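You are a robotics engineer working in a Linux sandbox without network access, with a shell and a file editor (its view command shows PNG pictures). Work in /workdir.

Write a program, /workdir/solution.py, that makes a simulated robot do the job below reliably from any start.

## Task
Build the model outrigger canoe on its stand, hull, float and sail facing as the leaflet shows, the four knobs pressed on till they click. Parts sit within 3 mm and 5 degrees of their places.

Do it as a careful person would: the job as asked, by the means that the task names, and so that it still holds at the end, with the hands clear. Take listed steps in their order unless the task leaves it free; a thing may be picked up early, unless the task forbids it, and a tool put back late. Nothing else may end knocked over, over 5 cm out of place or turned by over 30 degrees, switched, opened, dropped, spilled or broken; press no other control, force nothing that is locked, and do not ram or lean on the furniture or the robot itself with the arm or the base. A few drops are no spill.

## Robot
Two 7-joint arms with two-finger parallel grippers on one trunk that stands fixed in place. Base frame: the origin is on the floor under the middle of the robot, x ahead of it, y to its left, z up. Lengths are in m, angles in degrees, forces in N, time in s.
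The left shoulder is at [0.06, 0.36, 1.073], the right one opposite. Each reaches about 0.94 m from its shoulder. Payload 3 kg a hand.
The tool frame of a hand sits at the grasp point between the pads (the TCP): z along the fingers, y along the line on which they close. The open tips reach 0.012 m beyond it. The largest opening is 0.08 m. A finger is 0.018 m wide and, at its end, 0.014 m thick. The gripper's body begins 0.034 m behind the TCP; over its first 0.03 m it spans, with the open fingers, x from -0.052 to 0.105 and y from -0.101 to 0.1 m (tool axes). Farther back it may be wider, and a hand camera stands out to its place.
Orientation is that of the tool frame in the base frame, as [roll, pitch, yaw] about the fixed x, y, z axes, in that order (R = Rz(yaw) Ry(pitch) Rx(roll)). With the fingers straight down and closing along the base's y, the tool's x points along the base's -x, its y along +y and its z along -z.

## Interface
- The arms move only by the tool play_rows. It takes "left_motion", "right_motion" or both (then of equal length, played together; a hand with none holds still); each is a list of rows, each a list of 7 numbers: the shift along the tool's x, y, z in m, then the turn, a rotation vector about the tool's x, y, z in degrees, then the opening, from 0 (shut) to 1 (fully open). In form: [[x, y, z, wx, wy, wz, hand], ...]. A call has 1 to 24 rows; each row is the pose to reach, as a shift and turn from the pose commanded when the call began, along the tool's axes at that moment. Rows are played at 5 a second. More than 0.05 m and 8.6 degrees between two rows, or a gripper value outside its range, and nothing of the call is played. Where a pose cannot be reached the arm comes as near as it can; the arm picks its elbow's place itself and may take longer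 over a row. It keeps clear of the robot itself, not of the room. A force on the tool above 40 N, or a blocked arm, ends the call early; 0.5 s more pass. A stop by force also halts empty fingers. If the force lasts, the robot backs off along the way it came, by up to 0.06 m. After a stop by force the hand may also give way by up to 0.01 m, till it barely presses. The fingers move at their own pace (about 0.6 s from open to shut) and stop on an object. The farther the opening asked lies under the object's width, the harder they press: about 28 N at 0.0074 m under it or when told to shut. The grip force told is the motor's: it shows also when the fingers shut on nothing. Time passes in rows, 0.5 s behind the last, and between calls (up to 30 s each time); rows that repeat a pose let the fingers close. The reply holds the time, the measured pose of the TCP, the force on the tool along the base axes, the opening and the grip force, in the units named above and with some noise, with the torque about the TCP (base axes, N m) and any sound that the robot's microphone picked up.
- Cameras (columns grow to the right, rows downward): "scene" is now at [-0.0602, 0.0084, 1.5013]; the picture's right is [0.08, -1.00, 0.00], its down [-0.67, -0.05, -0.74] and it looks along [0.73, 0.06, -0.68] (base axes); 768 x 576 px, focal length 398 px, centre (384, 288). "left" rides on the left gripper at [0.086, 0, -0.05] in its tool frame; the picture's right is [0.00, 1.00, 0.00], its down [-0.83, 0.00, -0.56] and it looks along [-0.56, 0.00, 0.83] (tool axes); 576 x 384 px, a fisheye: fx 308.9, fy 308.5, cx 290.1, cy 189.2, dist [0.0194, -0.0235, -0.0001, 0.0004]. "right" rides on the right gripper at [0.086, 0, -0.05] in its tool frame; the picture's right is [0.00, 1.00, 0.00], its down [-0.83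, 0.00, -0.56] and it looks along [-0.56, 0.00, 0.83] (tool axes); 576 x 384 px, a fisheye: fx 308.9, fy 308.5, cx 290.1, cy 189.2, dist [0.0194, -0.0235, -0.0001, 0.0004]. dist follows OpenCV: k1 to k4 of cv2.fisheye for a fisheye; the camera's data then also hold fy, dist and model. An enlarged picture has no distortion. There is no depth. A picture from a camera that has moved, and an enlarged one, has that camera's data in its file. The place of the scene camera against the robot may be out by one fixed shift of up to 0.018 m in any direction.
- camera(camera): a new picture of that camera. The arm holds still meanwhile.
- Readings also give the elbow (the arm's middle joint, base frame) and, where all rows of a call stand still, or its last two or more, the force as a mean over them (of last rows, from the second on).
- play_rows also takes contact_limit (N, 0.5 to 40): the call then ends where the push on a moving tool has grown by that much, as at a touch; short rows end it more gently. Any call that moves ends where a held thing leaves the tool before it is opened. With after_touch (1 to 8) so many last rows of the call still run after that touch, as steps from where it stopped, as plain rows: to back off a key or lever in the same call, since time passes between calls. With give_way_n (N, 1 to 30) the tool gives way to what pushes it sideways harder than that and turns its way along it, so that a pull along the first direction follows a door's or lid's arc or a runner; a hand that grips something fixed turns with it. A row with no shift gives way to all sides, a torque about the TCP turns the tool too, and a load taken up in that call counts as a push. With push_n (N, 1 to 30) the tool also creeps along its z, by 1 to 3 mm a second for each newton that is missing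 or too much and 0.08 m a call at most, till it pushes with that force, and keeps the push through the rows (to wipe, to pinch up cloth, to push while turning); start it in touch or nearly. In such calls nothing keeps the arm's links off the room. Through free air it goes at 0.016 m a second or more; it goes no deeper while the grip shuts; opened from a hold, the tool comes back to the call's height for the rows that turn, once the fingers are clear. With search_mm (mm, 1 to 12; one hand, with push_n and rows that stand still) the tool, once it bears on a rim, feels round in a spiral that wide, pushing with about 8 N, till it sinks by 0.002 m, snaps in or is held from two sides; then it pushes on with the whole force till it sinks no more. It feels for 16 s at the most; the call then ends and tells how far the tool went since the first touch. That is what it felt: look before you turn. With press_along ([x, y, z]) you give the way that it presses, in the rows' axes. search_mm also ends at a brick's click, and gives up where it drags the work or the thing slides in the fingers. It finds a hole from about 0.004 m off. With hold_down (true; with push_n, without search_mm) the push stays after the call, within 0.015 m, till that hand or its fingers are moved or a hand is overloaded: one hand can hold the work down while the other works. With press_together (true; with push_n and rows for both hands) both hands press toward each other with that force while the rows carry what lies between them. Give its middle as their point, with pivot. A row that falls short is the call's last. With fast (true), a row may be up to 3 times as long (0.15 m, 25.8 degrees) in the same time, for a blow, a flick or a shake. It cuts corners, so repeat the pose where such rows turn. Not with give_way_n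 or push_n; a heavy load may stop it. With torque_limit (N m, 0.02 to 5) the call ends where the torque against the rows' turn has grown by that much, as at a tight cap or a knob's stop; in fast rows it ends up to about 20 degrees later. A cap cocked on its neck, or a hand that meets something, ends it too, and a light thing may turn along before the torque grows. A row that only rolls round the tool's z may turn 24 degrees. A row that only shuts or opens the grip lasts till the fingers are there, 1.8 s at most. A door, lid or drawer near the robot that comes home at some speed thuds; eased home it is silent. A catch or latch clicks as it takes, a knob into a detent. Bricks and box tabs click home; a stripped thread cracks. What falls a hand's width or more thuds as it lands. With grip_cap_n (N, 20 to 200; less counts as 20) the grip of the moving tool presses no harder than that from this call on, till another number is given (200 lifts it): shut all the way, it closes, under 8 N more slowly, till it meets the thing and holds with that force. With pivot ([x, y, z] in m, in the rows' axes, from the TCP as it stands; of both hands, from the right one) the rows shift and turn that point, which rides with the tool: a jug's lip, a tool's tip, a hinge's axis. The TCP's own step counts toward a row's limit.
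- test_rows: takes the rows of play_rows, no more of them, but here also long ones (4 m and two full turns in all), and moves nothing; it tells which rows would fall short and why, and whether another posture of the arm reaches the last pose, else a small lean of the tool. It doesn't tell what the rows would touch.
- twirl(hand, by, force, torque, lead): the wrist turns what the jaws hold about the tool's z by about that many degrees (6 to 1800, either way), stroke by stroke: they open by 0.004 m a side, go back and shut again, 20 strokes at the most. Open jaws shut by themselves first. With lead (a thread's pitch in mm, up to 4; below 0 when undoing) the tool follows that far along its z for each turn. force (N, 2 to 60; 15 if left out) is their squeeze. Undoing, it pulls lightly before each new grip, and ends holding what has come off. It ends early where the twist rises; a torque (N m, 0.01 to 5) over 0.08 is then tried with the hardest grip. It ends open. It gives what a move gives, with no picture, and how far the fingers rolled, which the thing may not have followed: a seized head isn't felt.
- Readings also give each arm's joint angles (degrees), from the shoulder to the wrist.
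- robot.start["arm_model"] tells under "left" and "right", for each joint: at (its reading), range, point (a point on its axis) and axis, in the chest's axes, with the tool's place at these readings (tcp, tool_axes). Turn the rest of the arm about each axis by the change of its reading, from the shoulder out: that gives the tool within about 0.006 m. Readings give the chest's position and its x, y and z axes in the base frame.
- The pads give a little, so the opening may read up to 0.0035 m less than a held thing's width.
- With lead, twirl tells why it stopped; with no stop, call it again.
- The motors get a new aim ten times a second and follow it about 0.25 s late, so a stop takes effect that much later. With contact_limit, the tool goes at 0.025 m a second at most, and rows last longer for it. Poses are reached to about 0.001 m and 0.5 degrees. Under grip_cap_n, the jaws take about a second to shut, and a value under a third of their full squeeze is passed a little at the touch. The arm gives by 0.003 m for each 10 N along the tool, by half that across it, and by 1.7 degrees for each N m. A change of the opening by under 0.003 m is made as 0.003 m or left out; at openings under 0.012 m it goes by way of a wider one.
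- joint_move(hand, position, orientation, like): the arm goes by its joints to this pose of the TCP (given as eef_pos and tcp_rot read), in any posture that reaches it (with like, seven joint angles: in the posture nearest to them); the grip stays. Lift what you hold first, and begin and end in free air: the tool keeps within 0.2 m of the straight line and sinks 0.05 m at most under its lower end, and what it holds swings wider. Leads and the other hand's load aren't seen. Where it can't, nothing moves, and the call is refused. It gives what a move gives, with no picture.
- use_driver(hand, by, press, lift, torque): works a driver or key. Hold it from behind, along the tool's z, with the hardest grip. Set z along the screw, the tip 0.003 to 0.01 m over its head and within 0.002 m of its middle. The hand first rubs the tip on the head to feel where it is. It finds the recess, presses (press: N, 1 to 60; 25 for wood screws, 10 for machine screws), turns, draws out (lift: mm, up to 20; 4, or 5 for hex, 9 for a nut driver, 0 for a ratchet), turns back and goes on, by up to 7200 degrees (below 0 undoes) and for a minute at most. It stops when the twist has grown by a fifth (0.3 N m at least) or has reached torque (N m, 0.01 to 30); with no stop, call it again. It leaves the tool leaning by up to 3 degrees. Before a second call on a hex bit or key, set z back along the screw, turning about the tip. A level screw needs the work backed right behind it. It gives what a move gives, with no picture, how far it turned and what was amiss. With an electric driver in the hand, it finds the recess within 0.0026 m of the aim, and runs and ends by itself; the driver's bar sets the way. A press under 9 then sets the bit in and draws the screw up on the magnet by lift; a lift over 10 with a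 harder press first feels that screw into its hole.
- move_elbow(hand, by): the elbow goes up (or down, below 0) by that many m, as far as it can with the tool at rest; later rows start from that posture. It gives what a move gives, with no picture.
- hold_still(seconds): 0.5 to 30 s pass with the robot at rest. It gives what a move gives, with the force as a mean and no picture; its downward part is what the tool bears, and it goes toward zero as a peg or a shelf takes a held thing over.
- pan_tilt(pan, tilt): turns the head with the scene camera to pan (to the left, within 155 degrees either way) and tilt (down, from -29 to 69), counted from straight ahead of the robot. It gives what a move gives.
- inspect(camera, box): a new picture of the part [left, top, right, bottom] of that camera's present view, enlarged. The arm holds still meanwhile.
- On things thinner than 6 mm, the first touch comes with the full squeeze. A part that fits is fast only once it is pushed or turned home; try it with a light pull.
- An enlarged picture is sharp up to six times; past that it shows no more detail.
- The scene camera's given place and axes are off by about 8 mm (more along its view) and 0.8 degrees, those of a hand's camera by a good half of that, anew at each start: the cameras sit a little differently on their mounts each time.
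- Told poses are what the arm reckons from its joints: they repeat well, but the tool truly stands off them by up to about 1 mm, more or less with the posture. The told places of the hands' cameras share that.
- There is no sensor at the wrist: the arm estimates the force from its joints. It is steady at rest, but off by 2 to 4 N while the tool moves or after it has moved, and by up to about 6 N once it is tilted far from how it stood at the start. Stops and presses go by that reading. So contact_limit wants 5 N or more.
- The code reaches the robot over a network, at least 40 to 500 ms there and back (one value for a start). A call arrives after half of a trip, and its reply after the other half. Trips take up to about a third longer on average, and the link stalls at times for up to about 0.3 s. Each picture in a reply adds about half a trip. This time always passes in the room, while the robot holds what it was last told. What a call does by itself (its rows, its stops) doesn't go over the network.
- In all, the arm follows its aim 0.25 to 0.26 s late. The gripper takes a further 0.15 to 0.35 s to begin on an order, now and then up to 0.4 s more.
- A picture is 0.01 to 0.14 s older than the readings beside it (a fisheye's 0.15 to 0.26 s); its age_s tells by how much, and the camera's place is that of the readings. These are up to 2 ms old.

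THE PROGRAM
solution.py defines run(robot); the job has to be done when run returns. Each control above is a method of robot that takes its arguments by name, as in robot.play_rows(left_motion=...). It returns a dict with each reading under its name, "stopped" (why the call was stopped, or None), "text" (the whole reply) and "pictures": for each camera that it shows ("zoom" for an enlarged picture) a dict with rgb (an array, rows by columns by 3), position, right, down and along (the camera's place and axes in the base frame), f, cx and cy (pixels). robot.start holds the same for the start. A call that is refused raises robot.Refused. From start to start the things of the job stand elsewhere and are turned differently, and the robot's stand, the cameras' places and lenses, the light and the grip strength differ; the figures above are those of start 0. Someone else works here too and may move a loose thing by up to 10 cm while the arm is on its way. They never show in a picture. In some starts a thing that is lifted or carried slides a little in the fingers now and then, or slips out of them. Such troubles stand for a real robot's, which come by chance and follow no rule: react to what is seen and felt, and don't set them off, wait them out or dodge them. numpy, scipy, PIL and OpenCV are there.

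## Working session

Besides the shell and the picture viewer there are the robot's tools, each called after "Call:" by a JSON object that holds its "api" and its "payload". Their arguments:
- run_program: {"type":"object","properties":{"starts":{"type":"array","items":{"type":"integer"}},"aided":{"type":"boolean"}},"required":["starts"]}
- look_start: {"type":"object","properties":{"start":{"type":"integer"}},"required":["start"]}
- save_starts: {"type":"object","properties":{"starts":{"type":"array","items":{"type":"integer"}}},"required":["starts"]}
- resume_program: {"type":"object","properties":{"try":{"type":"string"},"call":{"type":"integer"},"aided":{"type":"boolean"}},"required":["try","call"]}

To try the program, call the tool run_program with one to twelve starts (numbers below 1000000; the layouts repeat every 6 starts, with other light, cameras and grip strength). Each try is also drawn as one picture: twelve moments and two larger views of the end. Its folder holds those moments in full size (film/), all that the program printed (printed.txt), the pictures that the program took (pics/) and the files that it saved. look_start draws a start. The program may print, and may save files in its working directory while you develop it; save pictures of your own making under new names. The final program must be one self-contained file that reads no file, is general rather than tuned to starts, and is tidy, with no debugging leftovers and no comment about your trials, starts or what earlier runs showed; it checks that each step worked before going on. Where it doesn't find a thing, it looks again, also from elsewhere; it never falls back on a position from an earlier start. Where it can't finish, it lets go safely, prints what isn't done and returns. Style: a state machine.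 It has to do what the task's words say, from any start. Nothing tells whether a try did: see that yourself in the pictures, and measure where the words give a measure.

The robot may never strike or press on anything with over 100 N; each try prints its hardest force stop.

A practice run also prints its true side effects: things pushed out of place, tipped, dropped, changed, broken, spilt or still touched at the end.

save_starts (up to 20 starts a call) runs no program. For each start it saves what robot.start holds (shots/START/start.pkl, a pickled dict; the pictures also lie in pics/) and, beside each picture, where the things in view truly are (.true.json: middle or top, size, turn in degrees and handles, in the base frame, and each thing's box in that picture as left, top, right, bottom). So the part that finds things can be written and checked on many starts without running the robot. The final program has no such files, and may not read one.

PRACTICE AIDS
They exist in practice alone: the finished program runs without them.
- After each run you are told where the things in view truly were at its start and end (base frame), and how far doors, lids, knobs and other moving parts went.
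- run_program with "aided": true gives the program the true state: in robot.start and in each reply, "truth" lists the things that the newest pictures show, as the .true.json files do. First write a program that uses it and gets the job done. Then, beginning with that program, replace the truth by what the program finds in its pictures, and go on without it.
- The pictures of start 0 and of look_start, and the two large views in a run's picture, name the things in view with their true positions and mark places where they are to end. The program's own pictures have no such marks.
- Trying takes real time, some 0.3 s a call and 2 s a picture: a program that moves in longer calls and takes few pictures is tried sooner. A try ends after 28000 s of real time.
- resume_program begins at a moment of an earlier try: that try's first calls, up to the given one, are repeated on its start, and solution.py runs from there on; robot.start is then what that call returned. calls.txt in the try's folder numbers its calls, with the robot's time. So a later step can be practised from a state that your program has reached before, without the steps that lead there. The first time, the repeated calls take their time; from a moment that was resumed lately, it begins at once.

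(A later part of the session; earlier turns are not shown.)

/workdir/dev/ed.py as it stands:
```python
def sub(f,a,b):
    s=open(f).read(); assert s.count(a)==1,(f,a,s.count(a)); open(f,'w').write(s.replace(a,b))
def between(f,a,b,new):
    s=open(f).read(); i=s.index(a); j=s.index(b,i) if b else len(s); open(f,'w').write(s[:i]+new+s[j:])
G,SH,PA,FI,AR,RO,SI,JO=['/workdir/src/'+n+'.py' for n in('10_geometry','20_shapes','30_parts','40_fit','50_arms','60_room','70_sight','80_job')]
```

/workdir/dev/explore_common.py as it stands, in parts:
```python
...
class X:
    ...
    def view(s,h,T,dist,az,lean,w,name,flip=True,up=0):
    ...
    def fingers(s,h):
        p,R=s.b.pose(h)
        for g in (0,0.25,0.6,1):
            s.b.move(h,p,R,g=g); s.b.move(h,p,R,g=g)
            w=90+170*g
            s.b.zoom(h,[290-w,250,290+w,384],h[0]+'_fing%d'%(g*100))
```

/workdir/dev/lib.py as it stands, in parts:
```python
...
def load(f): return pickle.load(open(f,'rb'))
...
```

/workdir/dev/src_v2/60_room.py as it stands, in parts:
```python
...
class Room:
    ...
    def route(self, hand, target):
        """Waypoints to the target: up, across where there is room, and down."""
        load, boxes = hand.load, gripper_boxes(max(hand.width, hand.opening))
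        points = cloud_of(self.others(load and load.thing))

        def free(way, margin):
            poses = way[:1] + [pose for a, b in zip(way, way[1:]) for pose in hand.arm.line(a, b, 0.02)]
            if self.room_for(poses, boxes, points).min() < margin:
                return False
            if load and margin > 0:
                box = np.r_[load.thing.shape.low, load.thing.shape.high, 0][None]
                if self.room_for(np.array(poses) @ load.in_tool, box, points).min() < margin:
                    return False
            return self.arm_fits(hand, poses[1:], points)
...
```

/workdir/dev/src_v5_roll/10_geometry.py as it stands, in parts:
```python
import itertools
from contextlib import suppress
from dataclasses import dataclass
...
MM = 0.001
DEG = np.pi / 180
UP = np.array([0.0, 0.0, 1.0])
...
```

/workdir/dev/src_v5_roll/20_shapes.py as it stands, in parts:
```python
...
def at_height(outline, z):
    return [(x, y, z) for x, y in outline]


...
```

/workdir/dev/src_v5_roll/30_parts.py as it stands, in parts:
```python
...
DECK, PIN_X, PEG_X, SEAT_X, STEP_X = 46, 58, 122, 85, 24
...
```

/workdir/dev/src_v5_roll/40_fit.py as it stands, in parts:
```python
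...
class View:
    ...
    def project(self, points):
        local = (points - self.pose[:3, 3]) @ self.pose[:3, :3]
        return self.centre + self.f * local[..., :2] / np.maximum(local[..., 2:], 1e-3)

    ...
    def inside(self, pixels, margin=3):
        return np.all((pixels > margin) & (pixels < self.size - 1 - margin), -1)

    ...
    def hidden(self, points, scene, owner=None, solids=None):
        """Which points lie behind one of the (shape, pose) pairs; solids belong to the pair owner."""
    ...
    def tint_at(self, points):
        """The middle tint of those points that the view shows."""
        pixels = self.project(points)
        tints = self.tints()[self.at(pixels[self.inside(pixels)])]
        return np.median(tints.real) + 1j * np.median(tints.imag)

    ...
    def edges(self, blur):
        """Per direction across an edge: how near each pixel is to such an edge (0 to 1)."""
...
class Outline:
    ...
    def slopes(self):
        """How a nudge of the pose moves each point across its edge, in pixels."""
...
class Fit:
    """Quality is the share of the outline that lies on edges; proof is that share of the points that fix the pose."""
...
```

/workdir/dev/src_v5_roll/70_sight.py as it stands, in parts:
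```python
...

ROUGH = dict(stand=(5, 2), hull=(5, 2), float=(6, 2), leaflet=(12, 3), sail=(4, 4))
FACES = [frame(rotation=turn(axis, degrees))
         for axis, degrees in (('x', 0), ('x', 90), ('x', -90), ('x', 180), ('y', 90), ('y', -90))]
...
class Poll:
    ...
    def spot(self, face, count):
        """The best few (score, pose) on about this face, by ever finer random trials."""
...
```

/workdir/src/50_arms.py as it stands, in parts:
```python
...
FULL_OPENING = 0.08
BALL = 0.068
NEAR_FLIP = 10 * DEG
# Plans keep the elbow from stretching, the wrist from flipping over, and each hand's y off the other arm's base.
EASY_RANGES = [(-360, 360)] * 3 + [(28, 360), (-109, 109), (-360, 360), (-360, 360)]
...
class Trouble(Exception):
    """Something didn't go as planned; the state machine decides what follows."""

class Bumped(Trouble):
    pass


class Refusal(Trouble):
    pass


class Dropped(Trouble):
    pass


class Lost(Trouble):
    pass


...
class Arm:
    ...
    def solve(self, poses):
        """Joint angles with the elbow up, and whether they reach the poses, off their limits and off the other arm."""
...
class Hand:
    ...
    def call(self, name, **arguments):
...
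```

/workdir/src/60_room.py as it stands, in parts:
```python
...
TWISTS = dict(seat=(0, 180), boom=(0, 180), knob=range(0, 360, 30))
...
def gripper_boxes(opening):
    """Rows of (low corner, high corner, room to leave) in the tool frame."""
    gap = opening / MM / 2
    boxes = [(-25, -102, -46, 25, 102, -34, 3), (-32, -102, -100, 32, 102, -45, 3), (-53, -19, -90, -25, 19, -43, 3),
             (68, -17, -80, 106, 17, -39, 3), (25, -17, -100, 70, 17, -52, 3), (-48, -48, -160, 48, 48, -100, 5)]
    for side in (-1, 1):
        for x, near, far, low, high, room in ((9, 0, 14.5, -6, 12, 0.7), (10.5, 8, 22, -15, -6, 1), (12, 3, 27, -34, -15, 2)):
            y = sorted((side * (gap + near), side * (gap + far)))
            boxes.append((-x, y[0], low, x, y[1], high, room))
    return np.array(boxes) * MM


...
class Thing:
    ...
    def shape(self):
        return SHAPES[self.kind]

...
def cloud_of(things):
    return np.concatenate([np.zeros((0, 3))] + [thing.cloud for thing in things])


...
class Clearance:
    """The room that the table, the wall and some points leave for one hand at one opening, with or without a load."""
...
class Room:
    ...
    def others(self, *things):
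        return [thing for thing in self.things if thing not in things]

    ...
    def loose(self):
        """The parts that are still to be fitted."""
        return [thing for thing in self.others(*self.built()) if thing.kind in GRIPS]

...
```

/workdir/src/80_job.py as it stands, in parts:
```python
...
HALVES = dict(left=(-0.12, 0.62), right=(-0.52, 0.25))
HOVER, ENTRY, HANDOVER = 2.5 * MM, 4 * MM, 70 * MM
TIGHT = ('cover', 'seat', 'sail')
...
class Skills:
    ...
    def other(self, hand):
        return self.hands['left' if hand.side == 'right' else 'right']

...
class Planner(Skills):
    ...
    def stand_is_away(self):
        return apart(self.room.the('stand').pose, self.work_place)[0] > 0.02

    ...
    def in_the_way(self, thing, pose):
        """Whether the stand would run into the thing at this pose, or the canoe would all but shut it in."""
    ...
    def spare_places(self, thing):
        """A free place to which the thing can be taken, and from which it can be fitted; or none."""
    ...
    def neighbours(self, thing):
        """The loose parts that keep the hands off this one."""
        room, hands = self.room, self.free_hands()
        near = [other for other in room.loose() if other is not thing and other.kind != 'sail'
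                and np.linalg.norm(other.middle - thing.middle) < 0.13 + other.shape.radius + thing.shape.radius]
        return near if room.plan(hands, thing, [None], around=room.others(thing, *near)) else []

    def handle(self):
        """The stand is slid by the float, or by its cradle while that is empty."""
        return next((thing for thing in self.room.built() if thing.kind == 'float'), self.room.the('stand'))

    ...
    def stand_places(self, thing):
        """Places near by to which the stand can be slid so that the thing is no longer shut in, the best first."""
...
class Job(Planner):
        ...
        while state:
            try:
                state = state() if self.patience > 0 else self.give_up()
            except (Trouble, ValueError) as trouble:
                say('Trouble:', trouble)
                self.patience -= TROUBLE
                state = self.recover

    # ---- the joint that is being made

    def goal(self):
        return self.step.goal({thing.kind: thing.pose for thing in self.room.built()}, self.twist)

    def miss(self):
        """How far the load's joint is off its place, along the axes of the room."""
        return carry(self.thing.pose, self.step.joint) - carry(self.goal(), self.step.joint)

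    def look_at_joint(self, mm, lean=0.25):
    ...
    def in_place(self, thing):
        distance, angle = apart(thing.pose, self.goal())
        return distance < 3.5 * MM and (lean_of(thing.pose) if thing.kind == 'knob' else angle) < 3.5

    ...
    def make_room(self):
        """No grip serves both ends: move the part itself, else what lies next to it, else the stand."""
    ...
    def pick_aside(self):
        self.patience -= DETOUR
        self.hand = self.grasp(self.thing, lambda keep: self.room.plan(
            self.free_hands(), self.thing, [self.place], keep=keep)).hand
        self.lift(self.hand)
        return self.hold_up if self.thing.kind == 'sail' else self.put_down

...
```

```bash
cd /workdir; sed -n 341,700p src/80_job.py; cat dev/hooks.py
```

```text
                    hand.balance = view.balance = view.tint_at(np.array(list(top)))
                measure_table(room, views)
            take_stock(room, views, KIT)
            if not room.missing():
                break
        self.stand_home = room.the('stand').pose
        self.work_place = flat(room.front + 0.1, self.stand_home[1, 3], room.height, -90)
        return self.review if room.missing() else self.choose

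    def review(self):
        """See what is still where it was, and look closely wherever a missing part may lie."""
        room, self.unsure = self.room, False
        for places in OVERVIEWS:
            views = self.overview(places)
            if places is OVERVIEWS[0]:
                confirm(room, views)
            take_stock(room, views, ('leaflet', 'holder', 'sail'))
            for kind in (kind for kind in room.missing() if kind in PINCHES):
                for _ in range(KIT[kind] - len(room.all(kind))):
                    if not any(self.examine(kind, point) for point in leads(room, views, kind)):
                        break
            if not room.missing():
                break
        return self.choose

    # ---- states: making room

    def choose(self):
        """The next step in the leaflet's order, and the part for it; first, though, what has to be set aside."""
        room = self.room
        if not room.to_do():
            return self.return_stand
        if self.step is not room.to_do()[0]:
            self.step, self.twist = room.to_do()[0], 0
        parts = [thing for thing in room.loose() if thing.kind == self.step.kind]
        if not parts:
            raise Lost(f'no {self.step.kind} is in sight')
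        for self.thing, self.twist in itertools.product(parts, TWISTS.get(self.step.kind, (0,))):
            if self.in_place(self.thing):
                return self.press if self.step.kind == 'knob' else self.fitted
        crowded = self.step.kind == 'hull' or self.stand_is_away()
        if self.set_aside(thing for thing in room.loose() if (thing.kind != 'sail' or thing in parts) and (
                thing.astray or (crowded and thing.kind not in ('hull', 'sail') and self.in_the_way(thing, thing.pose)))):
            return self.pick_aside
        if self.step.kind != 'hull' and self.stand_is_away():
            self.place = self.work_place
            if room.can_slide(self.place) and self.plan_slide(self.place):
                return self.slide_stand
            self.work_place = room.the('stand').pose
        plans = [(self.plan_step(thing, self.step), thing) for thing in parts]
        if any(plan for plan, _ in plans):
            self.thing = min((pair for pair in plans if pair[0]), key=lambda pair: pair[0].cost)[1]
            return self.pick
        return self.make_room

    def set_aside(self, things):
        """Choose the first of the things for which there is a spare place."""
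        for self.thing in things:
            for self.place in self.spare_places(self.thing):
                return True
        return False

    def make_room(self):
        """No grip serves both ends: move the part itself, else what lies next to it, else the stand."""
        parts = [thing for thing in self.room.loose() if thing.kind == self.step.kind]
        if self.step.kind == 'hull' and self.handle().step:
            self.handle().step = None
            return self.choose
        if self.set_aside(thing for thing in parts if thing.kind != 'sail'):
            return self.pick_aside
        for thing in parts:
            near = sorted(self.neighbours(thing), key=lambda other: cKDTree(other.cloud).query(thing.middle)[0])
            if self.set_aside(near):
                return self.pick_aside
            for self.place in self.stand_places(thing):
                return self.slide_stand
        raise Trouble(f'no grip serves the {self.step.name}')

    def pick_aside(self):
        self.patience -= DETOUR
        self.hand = self.grasp(self.thing, lambda keep: self.room.plan(
            self.free_hands(), self.thing, [self.place], keep=keep)).hand
        self.lift(self.hand)
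        return self.hold_up if self.thing.kind == 'sail' else self.put_down

    def put_down(self):
        """Set the load down, at the spare place if there is one."""
        spare = [] if self.place is None else [self.place[None]]
        self.set_down(self.hand, itertools.chain(spare, self.places_to_let_go(self.hand)))
        return self.look_again

    def look_again(self):
        """See how the thing that was let go has come to rest."""
        room, thing, self.place = self.room, self.thing, None
        if thing.astray or lean_of(thing.pose) > 1:
            room.forget(thing)
            if not self.examine(thing.kind, thing.middle):
                raise Lost(f'the {thing.kind} is not where it was let go')
        else:
            self.find(self.hand.look(thing.corners, 0.15), thing, on_table(thing.kind))
        return self.review if self.unsure else self.choose

    def hold_up(self):
        """A fallen sail is held upright by its lower end, for the other hand to take it by its top."""
        room, hand, sail = self.room, self.hand, self.thing
        inward = -1 if hand.side == 'left' else 1
        grid = itertools.product((0.06, 0.14), (0.58, 0.68, 0.48), (-0.15, -0.08, 0, 0.1), range(0, 360, 20))
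        places = np.array([flat(x, y * inward, room.height + z, yaw) for z, x, y, yaw in grid])
        places = places[(places @ inverse(hand.load.in_tool))[:, 1, 2] * inward > 0.3]
        clearance = Clearance(room, hand, hand.width + spare_to_release('sail'), cloud_of(room.others(sail)))
        for place in room.places_for_load(hand, places):
            held, holding = Thing('sail', place), place @ inverse(hand.load.in_tool)
            if (room.is_clear(held, sail) and clearance.is_free([holding, holding @ frame((0, 0, -HANDOVER))], 0)
                    and self.plan_step(held, self.step, [sail]) and room.route(hand, holding)):
                self.travel(hand, holding)
                self.find_load(hand.look(sail.corners), hand)
                sail.astray = False
                return self.pick
        raise Trouble('there is no place at which both hands reach the sail')

    def hold_aside(self):
        """The far cradle is out of reach, and the hull has lain in the stand's way: hold it aside for a while."""
        room, hand = self.room, self.hand
        places = np.array([flat(room.front + x, self.work_place[1, 3] - 0.37, room.height + z, -90)
                           for z in (0.035, 0.07) for x in (0.08, 0.04, 0)])
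        place = next((place for place in room.places_for_load(hand, places)
                      if room.is_clear(Thing('hull', place), self.thing)), places[-1])
        self.travel(hand, place @ inverse(hand.load.in_tool))
        self.place = self.work_place
        return self.slide_stand

    def slide_stand(self):
        room, stand = self.room, self.room.the('stand')
        self.patience -= DETOUR
        hand = self.grasp(self.handle(), lambda keep: self.plan_slide(self.place, keep)).hand
        hand.load, in_tool = None, inverse(hand.pose) @ level(stand.pose, room.height)
        try:
            hand.move(self.place @ inverse(in_tool), stride=0.01)
        finally:
            room.shift(stand, level(hand.pose @ in_tool, room.height))
        self.release(hand, 'stand', UP * 0.1)
        self.find(hand.look(stand.corners), stand, on_table('stand'))
        self.place = None
        if self.other(hand).load:
            return self.bring
        return self.review if any(thing.astray for thing in room.things) else self.choose

    # ---- states: fitting a part

    def pick(self):
        thing, self.place = self.thing, None
        plan = self.grasp(thing, lambda keep: self.plan_step(thing, self.step, keep=keep))
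        self.hand, self.twist = plan.hand, TWISTS.get(thing.kind, (0,))[plan.goal]
        helper = self.other(self.hand)
        if helper.load:
            self.release(helper, thing.kind, -HANDOVER * helper.pose[:3, 2])
        self.lift(self.hand)
        return self.hold_aside if self.stand_is_away() else self.bring

    def bring(self):
        hand, step = self.hand, self.step
        if step.kind == 'hull':
            stand, sightings = self.room.the('stand'), []
            for side in (-0.17, 0.07):
                self.travel(hand, self.goal() @ flat(0.04, side, 0.09) @ inverse(hand.load.in_tool))
                sightings.append(self.see(hand.look(stand.corners), stand, spread_of([2, 2, 0.5], [0.15, 0.15, 1])))
            stand.pose = between(*sightings, 0.5)
        gripped = hand.load.in_tool
        self.travel(hand, raised(self.goal(), step.depth + 0.02 + hand.load.droop) @ inverse(gripped))
        self.look_at_joint(2.5)
        if apart(hand.load.in_tool, gripped)[1] > 8 and not list(self.room.places_for_load(hand, self.goal()[None])):
            raise Trouble(f'the {step.name} has slid too far in the fingers')
        self.attempt = 0
        return self.align

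    def align(self):
        """Hold the part just over its place, square to it."""
        hand, height = self.hand, self.step.depth + HOVER
        for _ in range(3):
            hand.move(raised(self.goal(), height + 3 * MM) @ inverse(hand.load.in_tool), stride=0.006)
            self.look_at_joint(0.8)
            distance, angle = apart(self.thing.pose, raised(self.goal(), height + 3 * MM))
            if distance < 2 * MM and angle < 0.7:
                break
        play = (0.4 if self.step.kind in TIGHT else 1) * MM
        probe = np.array(PROBES[self.attempt]) * (play + 0.2 * MM) - (LEAD.get(self.step.kind, 0), 0)
        aim = turn('z', heading(hand.pose) / DEG) @ np.r_[probe, height]
        for gain in (1, 0.8, 0.6, 0.6, 0.6, 0.6, 0.6, 0.6):
            hand.hop((aim - self.miss()) * (gain, gain, 1))
            if np.linalg.norm((self.miss() - aim)[:2]) < 0.6 * play:
                break
        return self.enter

    def enter(self):
        """Lower the part a little way in; where it stays on the rim, try again close by."""
        hand, step = self.hand, self.step
        short = hand.sink(self.miss()[2] - (step.depth - ENTRY) * (step.base != 'stand'))
        self.look_at_joint(0.8, 1.5 if step.kind == 'cover' else 0.25)
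        if self.miss()[2] < step.depth - 2.6 * MM and short < 2.5 * MM:
            return self.seat
        hand.move(raised(hand.pose, 0.008 + max(short, 0)), stride=0.004)
        self.attempt += 1
        if self.attempt == len(PROBES):
            raise Trouble(f'the {step.name} does not go in')
        self.look_at_joint(1.5)
        return self.align

    def seat(self):
        hand, knob = self.hand, self.step.kind == 'knob'
        short = hand.sink(self.miss()[2] - (1.5 if knob else 0.5) * MM)
        if short > 1.5 * MM:
            hand.move(raised(hand.pose, short - MM), stride=0.004)
        self.release(hand, self.step.kind, UP * (0.02 if knob else 0.04))
        self.thing.pose = self.goal()
        return self.press if knob else self.check

    def press(self):
        """A knob would slide in the pads, so it is pressed home with the shut fingertips."""
        hand, knob = self.hand, self.thing
        top = carry(self.goal(), (0, 0, knob.shape.high[2]))
        if np.linalg.norm(hand.pose[:3, 3] - top) > 0.03:
            plan = self.room.plan(self.free_hands(), Thing('knob', self.goal()), [None], around=self.room.others(knob))
            if plan is None:
                raise Trouble(f'no hand reaches the {self.step.name}')
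            hand = self.hand = plan.hand
            self.travel(hand, raised(self.goal() @ plan.grip, 0.025))
        hand.grip(0)
        for _ in range(3):
            self.find(hand.look(knob.corners, 0.3), knob, spread_of([1.5, 1.5, 0.5], 1))
            hand.move(tool_pose(top + UP * 0.0165, heading(hand.pose) / DEG), stride=0.004)
            clicked = hand.press(PRESS_LIMIT)
            hand.move(raised(hand.pose, 0.015), stride=0.008)
            if clicked:
                return self.fitted
        self.doubts.append(f'the {self.step.name} was pressed hard, but no click was heard')
        return self.fitted

    def check(self):
        """See that the part sits in its place; one that doesn't has to be taken out again."""
        room, thing, step = self.room, self.thing, self.step
        view = self.hand.look(thing.corners, 0.3)
        if step.base != 'stand':
            self.find(view, room.the(step.base), on_table('hull', 1, 0.5))
        thing.pose = self.goal()
        self.find(view, thing, spread_of([1, 1, 2], [2, 2, 1]))
        if self.in_place(thing):
            return self.fitted
        room.forget(thing)
        raise Trouble(f'the {step.name} does not sit in its place')

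    def fitted(self):
        if self.step.base != 'stand':
            self.thing.pose = self.goal()
        self.thing.step, self.thing.astray, self.patience = self.step, False, PATIENCE
        return self.choose

    # ---- states: the end, and troubles

    def return_stand(self):
        """Push the stand back to where it stood, with two fingertips against its near edge."""
        room, stand = self.room, self.room.the('stand')
        pusher = tool_pose((0, -0.094, 0.0175), -90, 30)
        behind = stand.pose @ flat(0, -0.01, 0) @ pusher
        points = cloud_of(room.others(*room.built()))
        pushes = np.arange(self.stand_home[0, 3] - stand.pose[0, 3], 0.01, -0.01)
        for push, hand in itertools.product(pushes, self.hands.values()):
            place = shifted(stand.pose, (push, 0, 0))
            if (room.can_slide(place) and hand.arm.solve((place @ pusher)[None])[1][0]
                    and Clearance(room, hand, FULL_OPENING, points).approach(behind, 0.05) is not None):
                break
        else:
            return self.finish
        hand.opening = FULL_OPENING
        self.travel(hand, shifted(behind, -0.06 * behind[:3, 2]))
        hand.move(behind, stride=0.01)
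        hand.move(stand.pose @ pusher, stride=0.003)
        hand.move(place @ pusher, stride=0.005)
        room.shift(stand, place)
        hand.move(place @ flat(0, -0.03, 0.01) @ pusher, shifted(place @ pusher, (-0.1, 0, 0.12)), stride=0.01)
        self.find(hand.look(stand.corners), stand, on_table('stand', 10, 4))
        return self.finish

    def finish(self):
        for hand in self.hands.values():
            self.rest(hand)
        if apart(self.room.the('stand').pose, self.stand_home)[0] > 0.04:
            self.doubts.append('the stand is not back where it stood')
        say('The canoe is built' + (', but ' + '; '.join(self.doubts) if self.doubts else '') + '.')
        return None

    def recover(self):
        """Free the hands, put down what is still held, and look at the table anew."""
        self.unsure, self.place = True, None
        for hand in self.hands.values():
            if hand.load and hand.load.is_gone(hand.width):
                self.room.forget(hand.load.thing)
                hand.load = None
            if not hand.load and hand.opening == 0 and hand.width > 2 * MM:
                hand.grip(hand.width + 0.008)
            flipped = abs(hand.joints[4]) > 120 * DEG and not hand.load
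            if hand.pose[2, 3] < 0.98:
                with suppress(Bumped):
                    hand.move(raised(hand.pose, 1.0 - hand.pose[2, 3] if flipped else 0.04), stride=0.01)
            if flipped and hand.pose[2, 3] > 0.95:
                rest = tool_pose(REST[hand.side])
                hand.swing(rest, hand.arm.solve(rest[None])[0][0])
        for hand in self.hands.values():
            if hand.load:
                self.hand, self.thing = hand, hand.load.thing
                self.room.things += [self.thing] * (self.thing not in self.room.things)
                if self.thing.kind == 'sail':
                    return self.hold_up if hand.load.pinched else self.bring
                return self.put_down
        return self.survey if self.work_place is None else self.review

    def give_up(self):
        for hand in self.hands.values():
            with suppress(Trouble, ValueError):
                if hand.load and not hand.load.is_gone(hand.width):
                    self.set_down(hand, self.places_to_let_go(hand))
            with suppress(Trouble, ValueError):
                for _ in range(10):
                    if hand.load and not hand.load.is_gone(hand.width):
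                        hand.touch_down(np.clip(hand.load.thing.corners[:, 2].min() - self.room.height, 0, 0.04))
            with suppress(Trouble, ValueError):
                self.release(hand, 'stand', UP * 0.02)
                self.rest(hand)
        say('Not done:', ', '.join(step.name for step in self.room.to_do()) or 'putting the stand back')
        return None


def run(robot):
    Job(robot).run()
# ======== development hooks (not part of the final program) ========
import pickle, time, traceback
from PIL import Image
np.set_printoptions(precision=2,suppress=True,linewidth=170)
_LOG=open('log.txt','w',buffering=1); _N=dict(call=0,view=0,job=None,last=None)
def _log(*a): print(*a,file=_LOG)
def _mm(d): return (d*[1e3,1e3,1e3,1/DEG,1/DEG,1/DEG]).round(2)
_say=say
def say(*w):
    _log('SAY',*[x for x in w if '\n' not in str(x)])
    if not str(w[0]).startswith((' ','time')) and '\n' not in str(w[0]): _say(*w)
_call=Hand.call
def _c(self,name,**kw):
    _N['call']+=1
    try: r=_call(self,name,**kw)
    except Dropped:
        _log(f"c{_N['call']} DROP",self.side,(self.pose[:3,3]*1e3).round(1),self.readings['text'].split('\n')[-1][:80]); raise
    if name not in('inspect','hold_still'):
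        m=kw.get(self.side+'_motion'); t=r['text']; extra=[l for l in t.split('\n') if not l.startswith(('left_','right_','time_s','chest','head pan','left j','right j'))]
        _log(f"c{_N['call']} {r['time_s']} {name} {self.side[0]}",len(m) if m else '',{k:v for k,v in kw.items() if 'motion' not in k and name!='joint_move'} or '',(self.pose[:3,3]*1e3).round(1),'yaw %.0f'%(heading(self.pose)/DEG),'F',self.force,'w %.1f g %.0f'%(self.width*1e3,r[self.side+'_grip_force']),'j3 %.0f j7 %.0f ey %.2f'%(*(self.joints[[2,6]]/DEG),r[self.side+'_elbow'][1]),' | '.join(extra))
    return r
Hand.call=_c
def _flush():
    v=_N['last']
    if v is None: return
    _N['last']=None; im=v.rgb.copy()
    for kind,pose,scene,_ in v.fits:
        for u,w in Outline(v,SHAPES[kind],pose,scene,4).pixels: cv2.circle(im,(int(u*16),int(w*16)),8,(0,255,0),-1,cv2.LINE_AA,4)
    Image.fromarray(im).save('v%03d.jpg'%v.n,quality=88)
    pickle.dump(dict(png=cv2.imencode('.png',v.rgb)[1],f=v.f,cx=v.centre[0]+.5,cy=v.centre[1]+.5,pose=v.pose,balance=v.balance,tcp=v.tcp,width=v.width,side=v.side,things=v.things,fits=[(k,p,e) for k,p,s,e in v.fits],call=v.call),open('v%03d.pkl'%v.n,'wb'))
_look=Hand.look
def _l(self,*a,**k):
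    _flush(); v=_look(self,*a,**k); _N['view']+=1; v.n=_N['view']; v.fits=[]; v.tcp=self.pose; v.width=self.width; v.side=self.side; v.call=_N['call']; _N['last']=v
    v.things=[(t.kind,t.pose,t.step and t.step.name) for t in _N['job'].room.things]; _log(f"c{_N['call']} view {v.n} {self.side} f={v.f:.0f}"); return v
Hand.look=_l
_sight=sight
def sight(view,thing,spread,scene):
    f=_sight(view,thing,spread,scene); view.fits.append((thing.kind,f.pose,scene,(thing.pose,spread)))
    if _N['job'].state_name not in('survey','review'): _log(f'   fit {thing.kind} q {f.quality:.2f} p {f.proof:.2f} c {f.colour:.2f} n {f.points:.0f} d',_mm(difference(f.pose,thing.pose)),'at',(f.pose[:3,3]*1e3).round(1),'%.1f'%yaw_of(f.pose),(f.pose[:2,2]/DEG).round(1))
    return f

_rec=recognise
def recognise(room,views,kind):
    t=_rec(room,views,kind)
    _log('   RECOGNISE',kind,[v.n for v in views],t and ((t.middle*1e3).round(1),'lean %.0f'%lean_of(t.pose),t.astray))
    if t:
        for v in views:
            v.fits.append((kind,t.pose,room.scene(),None)); _N['last']=v; _flush()
    return t
def _wrap(name):
    fn=getattr(Job,name)
    def w(self):
        self.state_name=name; _log(f"== {name} {self.step.name if self.step else ''} (call {_N['call']}, {time.process_time():.0f}s cpu)")
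        pickle.dump(_snapshot(self),open(f"s{_N['call']:04d}_{name}.pkl",'wb'))
        r=fn(self)
        if name in('enter','align'): _log('   MISS',self.step.kind,name,r.__name__,'probe',self.attempt,(turn('z',-heading(self.hand.pose)/DEG)@self.miss()*1e3).round(2))
        if name in('survey','review'):
            for t in self.room.things: _log('   ',t.kind,(t.middle*1e3).round(),round(yaw_of(t.pose)),round(lean_of(t.pose)),t.step and t.step.name,'ASTRAY'*t.astray)
            _log('    table',self.room.height,self.room.front,self.room.right,self.room.left)
        return r
    w.__name__=name; setattr(Job,name,w)
import inspect as _insp
_src=[n for n,f in vars(Job).items() if callable(f)]
for _n in _src[_src.index('calibrate'):]:
    if _n!='set_aside': _wrap(_n)
def _snapshot(job):
    def enc(x):
        if isinstance(x,Hand): return ('H',x.side)
        if isinstance(x,Step): return ('S',STEPS.index(x))
        if isinstance(x,Thing): return ('T',job.room.things.index(x)) if x in job.room.things else None
        if isinstance(x,Plan): return ('P',{k:enc(v) for k,v in vars(x).items()})
        if isinstance(x,Load): return ('L',{k:enc(v) for k,v in vars(x).items()})
        return ('V',x)
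    return dict(things=[{k:enc(v) for k,v in vars(t).items()} for t in job.room.things],room={k:v for k,v in vars(job.room).items() if k!='things'},
        job={k:enc(v) for k,v in vars(job).items() if k not in('hands','room') and not callable(v)},hands={s:dict(trust=enc(h.trust),mount=enc(h.mount),balance=enc(h.balance),opening=enc(h.opening),load=enc(h.load)) for s,h in job.hands.items()},
        start={k:v for k,v in _N['start'].items() if k in('arm_model','chest position','chest axes')},lens={s:{k:(v if k!='rgb' else np.zeros(v.shape[:2]+(0,))) for k,v in h.lens.items()} for s,h in job.hands.items()},call=_N['call'],
        readings={k:v for k,v in job.hands['left'].readings.items() if k.startswith(('left','right'))})
def _restore(job,snap):
    def dec(e):
        if e is None: return None
        t,x=e
        return job.hands[x] if t=='H' else STEPS[x] if t=='S' else job.room.things[x] if t=='T' else Plan(**{k:dec(v) for k,v in x.items()}) if t=='P' else Load(**{k:dec(v) for k,v in x.items()}) if t=='L' else x
    vars(job.room).update(snap['room']); job.room.things=[Thing(**{k:dec(v) for k,v in t.items()}) for t in snap['things']]
    for k,v in snap['job'].items(): setattr(job,k,dec(v))
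    for s,d in snap['hands'].items():
        for k,v in d.items(): setattr(job.hands[s],k,dec(v))
_RESUME=None
def run(robot):
    snap=None
    if _RESUME:
        import base64; snap=pickle.loads(base64.b64decode(_RESUME))
        robot.start.update(snap['start']); robot.start['pictures']=snap['lens']; _N['call']=snap['call']
    _N['start']=robot.start; job=_N['job']=Job(robot); job.state_name=''
    if snap:
        _restore(job,snap); job.calibrate=getattr(job,job.state_name)
    try: job.run()
    except Exception: _log(traceback.format_exc()); raise
    finally: _flush()
```

```bash
cd /workdir; cat dev/build.py dev/ed.py; awk 'length>120{print FILENAME":"FNR": "$0}' src/*.py; python3 -m pyflakes --version; python3 - <<'EOF'
import ast,re,glob
src=''.join(open(f).read() for f in sorted(glob.glob('/workdir/src/*.py')))
t=ast.parse(src)
names=[n.name for n in ast.walk(t) if isinstance(n,(ast.FunctionDef,ast.ClassDef))]
for n in t.body:
    if isinstance(n,ast.Assign):
        for x in ast.walk(n.targets[0]):
            if isinstance(x,ast.Name): names.append(x.id)
for n in set(names):
    if len(re.findall(r'\b'+n+r'\b',src))<2: print('unused',n)
EOF
```

```text
"""build.py [final] | [resume snapshot.pkl] [extra files]"""
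import glob,sys,base64
text=''.join(open(f).read() for f in sorted(glob.glob('/workdir/src/*.py'))).rstrip()+'\n'
args=sys.argv[1:]
if args[:1]!=['final']:
    text+='\n\n'+open('/workdir/dev/hooks.py').read()
    for a in args:
        if a.endswith('.pkl'): text+='\n_RESUME=%r\n'%base64.b64encode(open(a,'rb').read())
        else: text+='\n\n'+open(a).read()
open('/workdir/solution.py','w').write(text); compile(text,'solution.py','exec'); print(text.count('\n'),'lines')
def sub(f,a,b):
    s=open(f).read(); assert s.count(a)==1,(f,a,s.count(a)); open(f,'w').write(s.replace(a,b))
def between(f,a,b,new):
    s=open(f).read(); i=s.index(a); j=s.index(b,i) if b else len(s); open(f,'w').write(s[:i]+new+s[j:])
G,SH,PA,FI,AR,RO,SI,JO=['/workdir/src/'+n+'.py' for n in('10_geometry','20_shapes','30_parts','40_fit','50_arms','60_room','70_sight','80_job')]
src/40_fit.py:245:             step = np.linalg.solve(slopes.T @ (slopes * trust[:, None]) + known, slopes.T @ (trust * target) - known @ off)
src/40_fit.py:250:     return Fit(pose, match @ weight / weight.sum(), match @ leverage / leverage.sum(), weight.sum(), 0, off @ known @ off)
src/50_arms.py:234:         (left, v0), (right, v1) = self.lens['f'] * ends * np.arctan(radius) / radius + (self.lens['cx'], self.lens['cy'])
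src/60_room.py:53: # Where a part that lies anyhow can be pinched (mm), the line on which the fingers close, the width and how poor that is.
src/60_room.py:60:     + [((x, 0, z), X, width, cost) for x in (-PIN_X, PIN_X) for z, width, cost in ((42, 12, 0), (47, 12, 1), (58, 6, 3))],
src/60_room.py:139:         for x, near, far, low, high, room in ((9, 0, 14.5, -6, 12, 0.7), (10.5, 8, 22, -15, -6, 1), (12, 3, 27, -34, -15, 2)):
src/60_room.py:435:             gaps = [solid.query(cloud + share * shift, distance_upper_bound=0.01)[0].min() for share in (0, 0.3, 0.6, 1)]
src/60_room.py:477:         clearance = Clearance(self, hand, max(hand.width, hand.opening), cloud_of(self.others(load and load.thing)), load)
src/70_sight.py:103:             poses[:, :3] = Rotation.from_rotvec(np.outer(random.uniform(0, 2 * np.pi, count), UP)).as_matrix() @ face[:3]
src/70_sight.py:129:         faces = [face for face in FACES if np.ptp(self.shape.corners @ face[2, :3]) < 0.1] if self.tumbled else FACES[:1]
src/70_sight.py:169:         clear = [view for view in views if np.mean(view.inside(view.project(points)) & ~view.hidden(points, scene)) > 0.6]
src/80_job.py:340:                     top = itertools.product(np.linspace(0.56, 0.95, 40), np.linspace(*HALVES[hand.side], 70), [room.height])
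src/80_job.py:383:                 thing.astray or (crowded and thing.kind not in ('hull', 'sail') and self.in_the_way(thing, thing.pose)))):
unused __len__
python3.13: No module named pyflakes
```

```bash
cd /workdir; cp -r src dev/src_v6; cat > /tmp/e.py <<'EOF'
exec(open('/workdir/dev/ed.py').read())
sub(G,'import itertools\n','''"""Builds the model outrigger canoe on its stand.

The hand cameras find each thing by its colour and then fit a model of its edges. The stand is slid into easy reach,
the parts are fitted in the leaflet's order under the camera's eye, and the stand is pushed back. The class Job at
the end is the state machine; after any trouble it frees the hands, looks at the table anew and goes on from there.
"""
import itertools
''')
sub(FI,'''            step = np.linalg.solve(slopes.T @ (slopes * trust[:, None]) + known, slopes.T @ (trust * target) - known @ off)
''','''            stiffness = slopes.T @ (slopes * trust[:, None]) + known
            step = np.linalg.solve(stiffness, slopes.T @ (trust * target) - known @ off)
''')
sub(FI,'''    return Fit(pose, match @ weight / weight.sum(), match @ leverage / leverage.sum(), weight.sum(), 0, off @ known @ off)
''','''    return Fit(pose, quality=match @ weight / weight.sum(), proof=match @ leverage / leverage.sum(),
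               points=weight.sum(), surprise=off @ known @ off)
''')
sub(AR,'''        (left, v0), (right, v1) = self.lens['f'] * ends * np.arctan(radius) / radius + (self.lens['cx'], self.lens['cy'])
''','''        centre = self.lens['cx'], self.lens['cy']
        (left, v0), (right, v1) = centre + self.lens['f'] * ends * np.arctan(radius) / radius
''')
sub(AR,'''BALL = 0.068
NEAR_FLIP = 10 * DEG
''','''BALL = 0.068  # radius of the balls that stand for the arm's links
NEAR_FLIP = 10 * DEG  # a wrist that is straighter than this may flip over
''')
sub(AR,'''class Bumped(Trouble):
    pass


class Refusal(Trouble):
    pass


class Dropped(Trouble):
    pass


class Lost(Trouble):
    pass
''','''class Bumped(Trouble):
    """An arm was stopped on its way."""


class Refusal(Trouble):
    """The robot refused a call."""


class Dropped(Trouble):
    """A load has left the fingers."""


class Lost(Trouble):
    """A thing isn't seen where it is expected."""
''')
sub(RO,'# Where a part that lies anyhow can be pinched (mm), the line on which the fingers close, the width and how poor that is.',
       '# Where a part that lies anyhow can be pinched (mm), the fingers\' line of closing, the width and how poor that is.')
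sub(RO,'''    + [((x, 0, z), X, width, cost) for x in (-PIN_X, PIN_X) for z, width, cost in ((42, 12, 0), (47, 12, 1), (58, 6, 3))],
''','''    + [((x, 0, z), X, width, cost) for x in (-PIN_X, PIN_X)
       for z, width, cost in ((42, 12, 0), (47, 12, 1), (58, 6, 3))],
''')
sub(RO,'''    for side in (-1, 1):
        for x, near, far, low, high, room in ((9, 0, 14.5, -6, 12, 0.7), (10.5, 8, 22, -15, -6, 1), (12, 3, 27, -34, -15, 2)):
            y = sorted((side * (gap + near), side * (gap + far)))
            boxes.append((-x, y[0], low, x, y[1], high, room))
''','''    finger = (9, 0, 14.5, -6, 12, 0.7), (10.5, 8, 22, -15, -6, 1), (12, 3, 27, -34, -15, 2)
    for side, (x, near, far, low, high, room) in itertools.product((-1, 1), finger):
        y = sorted((side * (gap + near), side * (gap + far)))
        boxes.append((-x, y[0], low, x, y[1], high, room))
''')
sub(RO,'''            gaps = [solid.query(cloud + share * shift, distance_upper_bound=0.01)[0].min() for share in (0, 0.3, 0.6, 1)]
''','''            gaps = [solid.query(cloud + share * shift, distance_upper_bound=0.01)[0].min()
                    for share in (0, 0.3, 0.6, 1)]
''')
sub(RO,'''        clearance = Clearance(self, hand, max(hand.width, hand.opening), cloud_of(self.others(load and load.thing)), load)
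''','''        points = cloud_of(self.others(load and load.thing))
        clearance = Clearance(self, hand, max(hand.width, hand.opening), points, load)
''')
sub(SI,'''            poses[:, :3] = Rotation.from_rotvec(np.outer(random.uniform(0, 2 * np.pi, count), UP)).as_matrix() @ face[:3]
''','''            yaws = random.uniform(0, 2 * np.pi, count)
            poses[:, :3] = Rotation.from_rotvec(np.outer(yaws, UP)).as_matrix() @ face[:3]
''')
sub(SI,'''        faces = [face for face in FACES if np.ptp(self.shape.corners @ face[2, :3]) < 0.1] if self.tumbled else FACES[:1]
        spots = [spot for face in faces for spot in self.spot(face, count)]
''','''        faces = [face for face in FACES if np.ptp(self.shape.corners @ face[2, :3]) < 0.1]
        spots = [spot for face in (faces if self.tumbled else FACES[:1]) for spot in self.spot(face, count)]
''')
sub(SI,'''        clear = [view for view in views if np.mean(view.inside(view.project(points)) & ~view.hidden(points, scene)) > 0.6]
''','''        clear = [view for view in views
                 if np.mean(view.inside(view.project(points)) & ~view.hidden(points, scene)) > 0.6]
''')
sub(SI,'''ROUGH = dict(stand=(5, 2)''','''# How far a rough look may be off, in mm and degrees.
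ROUGH = dict(stand=(5, 2)''')
sub(JO,'''                    top = itertools.product(np.linspace(0.56, 0.95, 40), np.linspace(*HALVES[hand.side], 70), [room.height])
                    hand.balance = view.balance = view.tint_at(np.array(list(top)))
''','''                    top = itertools.product(np.linspace(0.56, 0.95, 40), np.linspace(*HALVES[hand.side], 70))
                    hand.balance = view.balance = view.tint_at(np.array(at_height(top, room.height)))
''')
between(JO,'HOVER, ENTRY, HANDOVER','\n\ndef say','''HOVER, ENTRY = 2.5 * MM, 4 * MM  # a part is aimed so far over its place, and first lowered so far into it
HANDOVER = 70 * MM  # how far a hand draws back after passing the sail on
TIGHT = ('cover', 'seat', 'sail')  # the parts with least play
PROBES = [(0, 0), (0, 0), (-1, 0), (1, 0), (0, 1), (0, -1), (-2, 0), (2, 0)]  # where each attempt aims, in plays
LEAD = dict(hull=0.6 * MM, float=0.6 * MM, knob=0.4 * MM)  # the camera sees these so much too far ahead
PRESS_LIMIT = 35  # N
PATIENCE, TROUBLE, DETOUR = 40, 3, 1  # what one step may spend, and what a trouble and a detour cost
''')
between(JO,'''        for self.thing, self.twist in itertools.product(parts''','''        if self.step.kind != 'hull' and self.stand_is_away():''','''        for thing, twist in itertools.product(parts, TWISTS.get(self.step.kind, (0,))):
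            self.thing, self.twist = thing, twist
            if self.in_place(thing):
                return self.press if self.step.kind == 'knob' else self.fitted
        if self.set_aside(filter(self.has_to_move, room.loose())):
            return self.pick_aside
''')
between(JO,'''    def set_aside(self, things):''','''    def pick_aside(self):''','''    def make_room(self):
        """No grip serves both ends: move the part itself, else what lies next to it, else the stand.

        Where the hull is to be fitted again, the float counts as loose, for it shuts the hull's cradle in.
        """
        parts = [thing for thing in self.room.loose() if thing.kind == self.step.kind]
        if self.step.kind == 'hull' and self.handle().step:
            self.handle().step = None
            return self.choose
        if self.set_aside(thing for thing in parts if thing.kind != 'sail'):
            return self.pick_aside
        for thing in parts:
            near = sorted(self.neighbours(thing), key=lambda other: cKDTree(other.cloud).query(thing.middle)[0])
            if self.set_aside(near):
                return self.pick_aside
            self.place = next(self.stand_places(thing), None)
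            if self.place is not None:
                return self.slide_stand
        raise Trouble(f'no grip serves the {self.step.name}')

''')
sub(JO,'''    # ---- the joint that is being made
''','''    # ---- what has to be set aside

    def has_to_move(self, thing):
        """Whether a loose part has fallen over, or lies in the way of the stand and the hull."""
        if thing.kind == 'sail':
            return thing.astray and self.step.kind == 'sail'
        crowded = thing.kind != 'hull' and (self.step.kind == 'hull' or self.stand_is_away())
        return thing.astray or (crowded and self.in_the_way(thing, thing.pose))

    def set_aside(self, things):
        """Choose the first of the things for which there is a spare place."""
        for thing in things:
            places = self.spare_places(thing)
            if places:
                self.thing, self.place = thing, places[0]
                return True
        return False

    # ---- the joint that is being made
''')
EOF
python3 /tmp/e.py; awk 'length>120{print FILENAME":"FNR": "$0}' src/*.py; python3 dev/build.py; sed -n 1,60p dev/sim.py
```

```text
2461 lines
"""sim.py first last [v] [drop=kind]: planning-only runs on real (0-5) and jittered (>=100) layouts; >=1000 with a moved thing"""
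exec(open('/workdir/dev/lib.py').read())
snap=load('/workdir/runs/023_start0/s0214_pick.pkl')
RANGES=dict(stand=[(812,88,-90,22,18,13)],hull=[(648,57,-90,32,32,11)],holder=[(808,-250,180,35,40,30)],float=[(865,272,0,90,10,6)],
 cover=[(850,350,180,85,15,35),(810,455,0,90,18,40)],seat=[(660,335,-90,65,45,35),(740,385,-90,90,60,40)],boom=[(815,-92,0,60,28,12),(820,-155,0,45,18,10)],
 knob=[(640,-200,0,65,60,180),(660,-220,0,65,70,180),(690,-140,0,80,85,180),(730,-220,0,80,80,180)])
def layout(s):
    if s<100 or s>=1000:
        L=[Thing(k,p) for k,p in truth(1002+s%6)]
        sail=[t for t in L if t.kind=='sail'][0]
        if not any(t.kind=='holder' for t in L):
            sail.pose=flat(0.861-0.059*.99,-0.255+0.009,0.7475,171); L.append(Thing('holder',raised(sail.pose,-0.0075)))
        if not any(t.kind=='leaflet' for t in L): L.append(Thing('leaflet',flat(1.045,0.025,0.74,-90)))
        return L
    r=np.random.default_rng(s)
    L=[Thing('leaflet',flat(1.045,0.025,0.74,-90))]
    for k,rs in RANGES.items():
        for x,y,a,dx,dy,da in rs:
            for n in range(300):
                u=r.uniform(-1,1,3); p=flat((x+u[0]*dx)*MM,(y+u[1]*dy)*MM,0.74,a+u[2]*da)@frame(-SHAPES[k].middle*[1,1,0])
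                new=[Thing(k,p)]+([Thing('sail',raised(p,0.0075))] if k=='holder' else [])
                if cKDTree(cloud_of([t for t in L if t.kind!='sail'])[:,:2]).query(new[0].cloud[:,:2])[0].min()>(0.018 if k not in('stand',) else 0.002): break
            else: return layout(100+(s*7+1)%900)
            L+=new
    return L
def com(shape):
    v=np.array([ConvexHull(b[0]).volume for b in shape.blocks]); return v@np.array([b[0].mean(0) for b in shape.blocks])/v.sum()
def settle(shape,R):
    c=com(shape); E=shape.extremes-c; r=np.random.default_rng(0); h=lambda Rs:-(Rs[:,2]@E.T).min(1)
    for size in [0.03]*120+[0.01]*30+[0.002]*30:
        Rs=Rotation.from_rotvec(r.normal(size=(60,3))*[size,size,0]).as_matrix()@R; Rs[0]=R; R=Rs[h(Rs).argmin()]
    return R
def fall(t,R,spread):
    """rest the thing on the table or the stand's plate near its xy"""
    R=settle(t.shape,R); others=J.room.others(t) if t in J.room.things else J.room.things; stand=J.room.the('stand')
    tree=cKDTree(cloud_of([o for o in J.world if o is not t and o.kind!='stand'])); m=t.middle.copy(); st=cKDTree(stand.cloud)
    for n in range(3000):
        p=frame(rotation=R); p[:3,3]=m-R@t.shape.middle+np.r_[RNG.normal(size=2)*(spread+n*1e-4),0]
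        loc=carry(inverse(stand.pose),carry(p,com(t.shape))); on=np.all(np.abs(loc[:2])<[0.125,0.075])
        p[2,3]+=0.74+0.016*on-carry(p,t.shape.extremes)[:,2].min(); c=Thing(t.kind,p).cloud
        if c[:,0].min()>0.53 and tree.query(c)[0].min()>0.002 and (on or st.query(c)[0].min()>0.002): break
    t.pose=p
    if t.kind=='boom' and p[2,2]<0: t.pose=p@frame(2*t.shape.middle,turn('x',180))
    t.astray=bool(lean_of(t.pose)>3 or on or t.kind=='sail')
    if not t.astray: t.pose=flat(*t.pose[:2,3],0.74,yaw_of(t.pose))
    J.trace.append(f'<{t.kind} lean {lean_of(t.pose):.0f}{" ON" if on else ""} {(t.middle[:2]*1e3).round()}>')
class Robot:
    class Refused(Exception): pass
    def __init__(s): s.start=dict(snap['start'],pictures=snap['lens'],**snap['readings'])
def setpose(h,p):
    h.readings[h.side+'_eef_pos']=p[:3,3]; h.readings[h.side+'_tcp_rot']=Rotation.from_matrix(p[:3,:3]).as_euler('xyz',degrees=True)
    if h.load: h.load.thing.pose=p@h.load.in_tool
def play(self,poses,**o):
    if not self.arm.solve(np.array(poses))[1].all(): J.notes.append('IK!'+J.state+' '+str(J.step and J.step.name)+' '+str((np.array(poses)[~self.arm.solve(np.array(poses))[1]][-1,:3,3]*1e3).round()))
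    if self.load and J.drop_in is not None and J.state in('bring','put_down','hold_aside') and self.load.thing.kind==J.drop:
        J.drop_in-=len(poses)
        if J.drop_in<=0:
            setpose(self,poses[J.drop_in-1]); J.drop_in=None; self.readings[self.side+'_grip_width']=0; t=self.load.thing
            R=Rotation.random(random_state=RNG).as_matrix() if t.shape.radius<0.07 else t.pose[:3,:3]@turn('x',RNG.choice([-90,90]))
            fall(t,R,0.015); raise Dropped(t.kind+' dropped')
```

```bash
cd /workdir; export OMP_NUM_THREADS=1 OPENBLAS_NUM_THREADS=1; sed -i 's/# the camera sees these so much too far ahead/# their places are seen so much too far ahead/' src/80_job.py; python3 dev/build.py; (python3 dev/sim.py 2 2 > /tmp/s1.txt 2>&1 & python3 dev/sim.py 4 4 drop=cover > /tmp/s2.txt 2>&1; wait); cut -c1-260 /tmp/s1.txt /tmp/s2.txt; python3 dev/build.py; grep -c _RESUME= solution.py; tail -3 solution.py
```

```text
2461 lines
2 OK 85 [] p_aside:float [l 8/0] p_aside:knob [r 16/0] slide_stand:
4 OK 86 [] slide_stand: <cover lean 90 [843. 328.]> p_aside:cover [l -17/0] (let go lean 54 fall 0) <cover lean 0 [732. 448.]>
2461 lines
1
    try: job.run()
    except Exception: _log(traceback.format_exc()); raise
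    finally: _flush()
```

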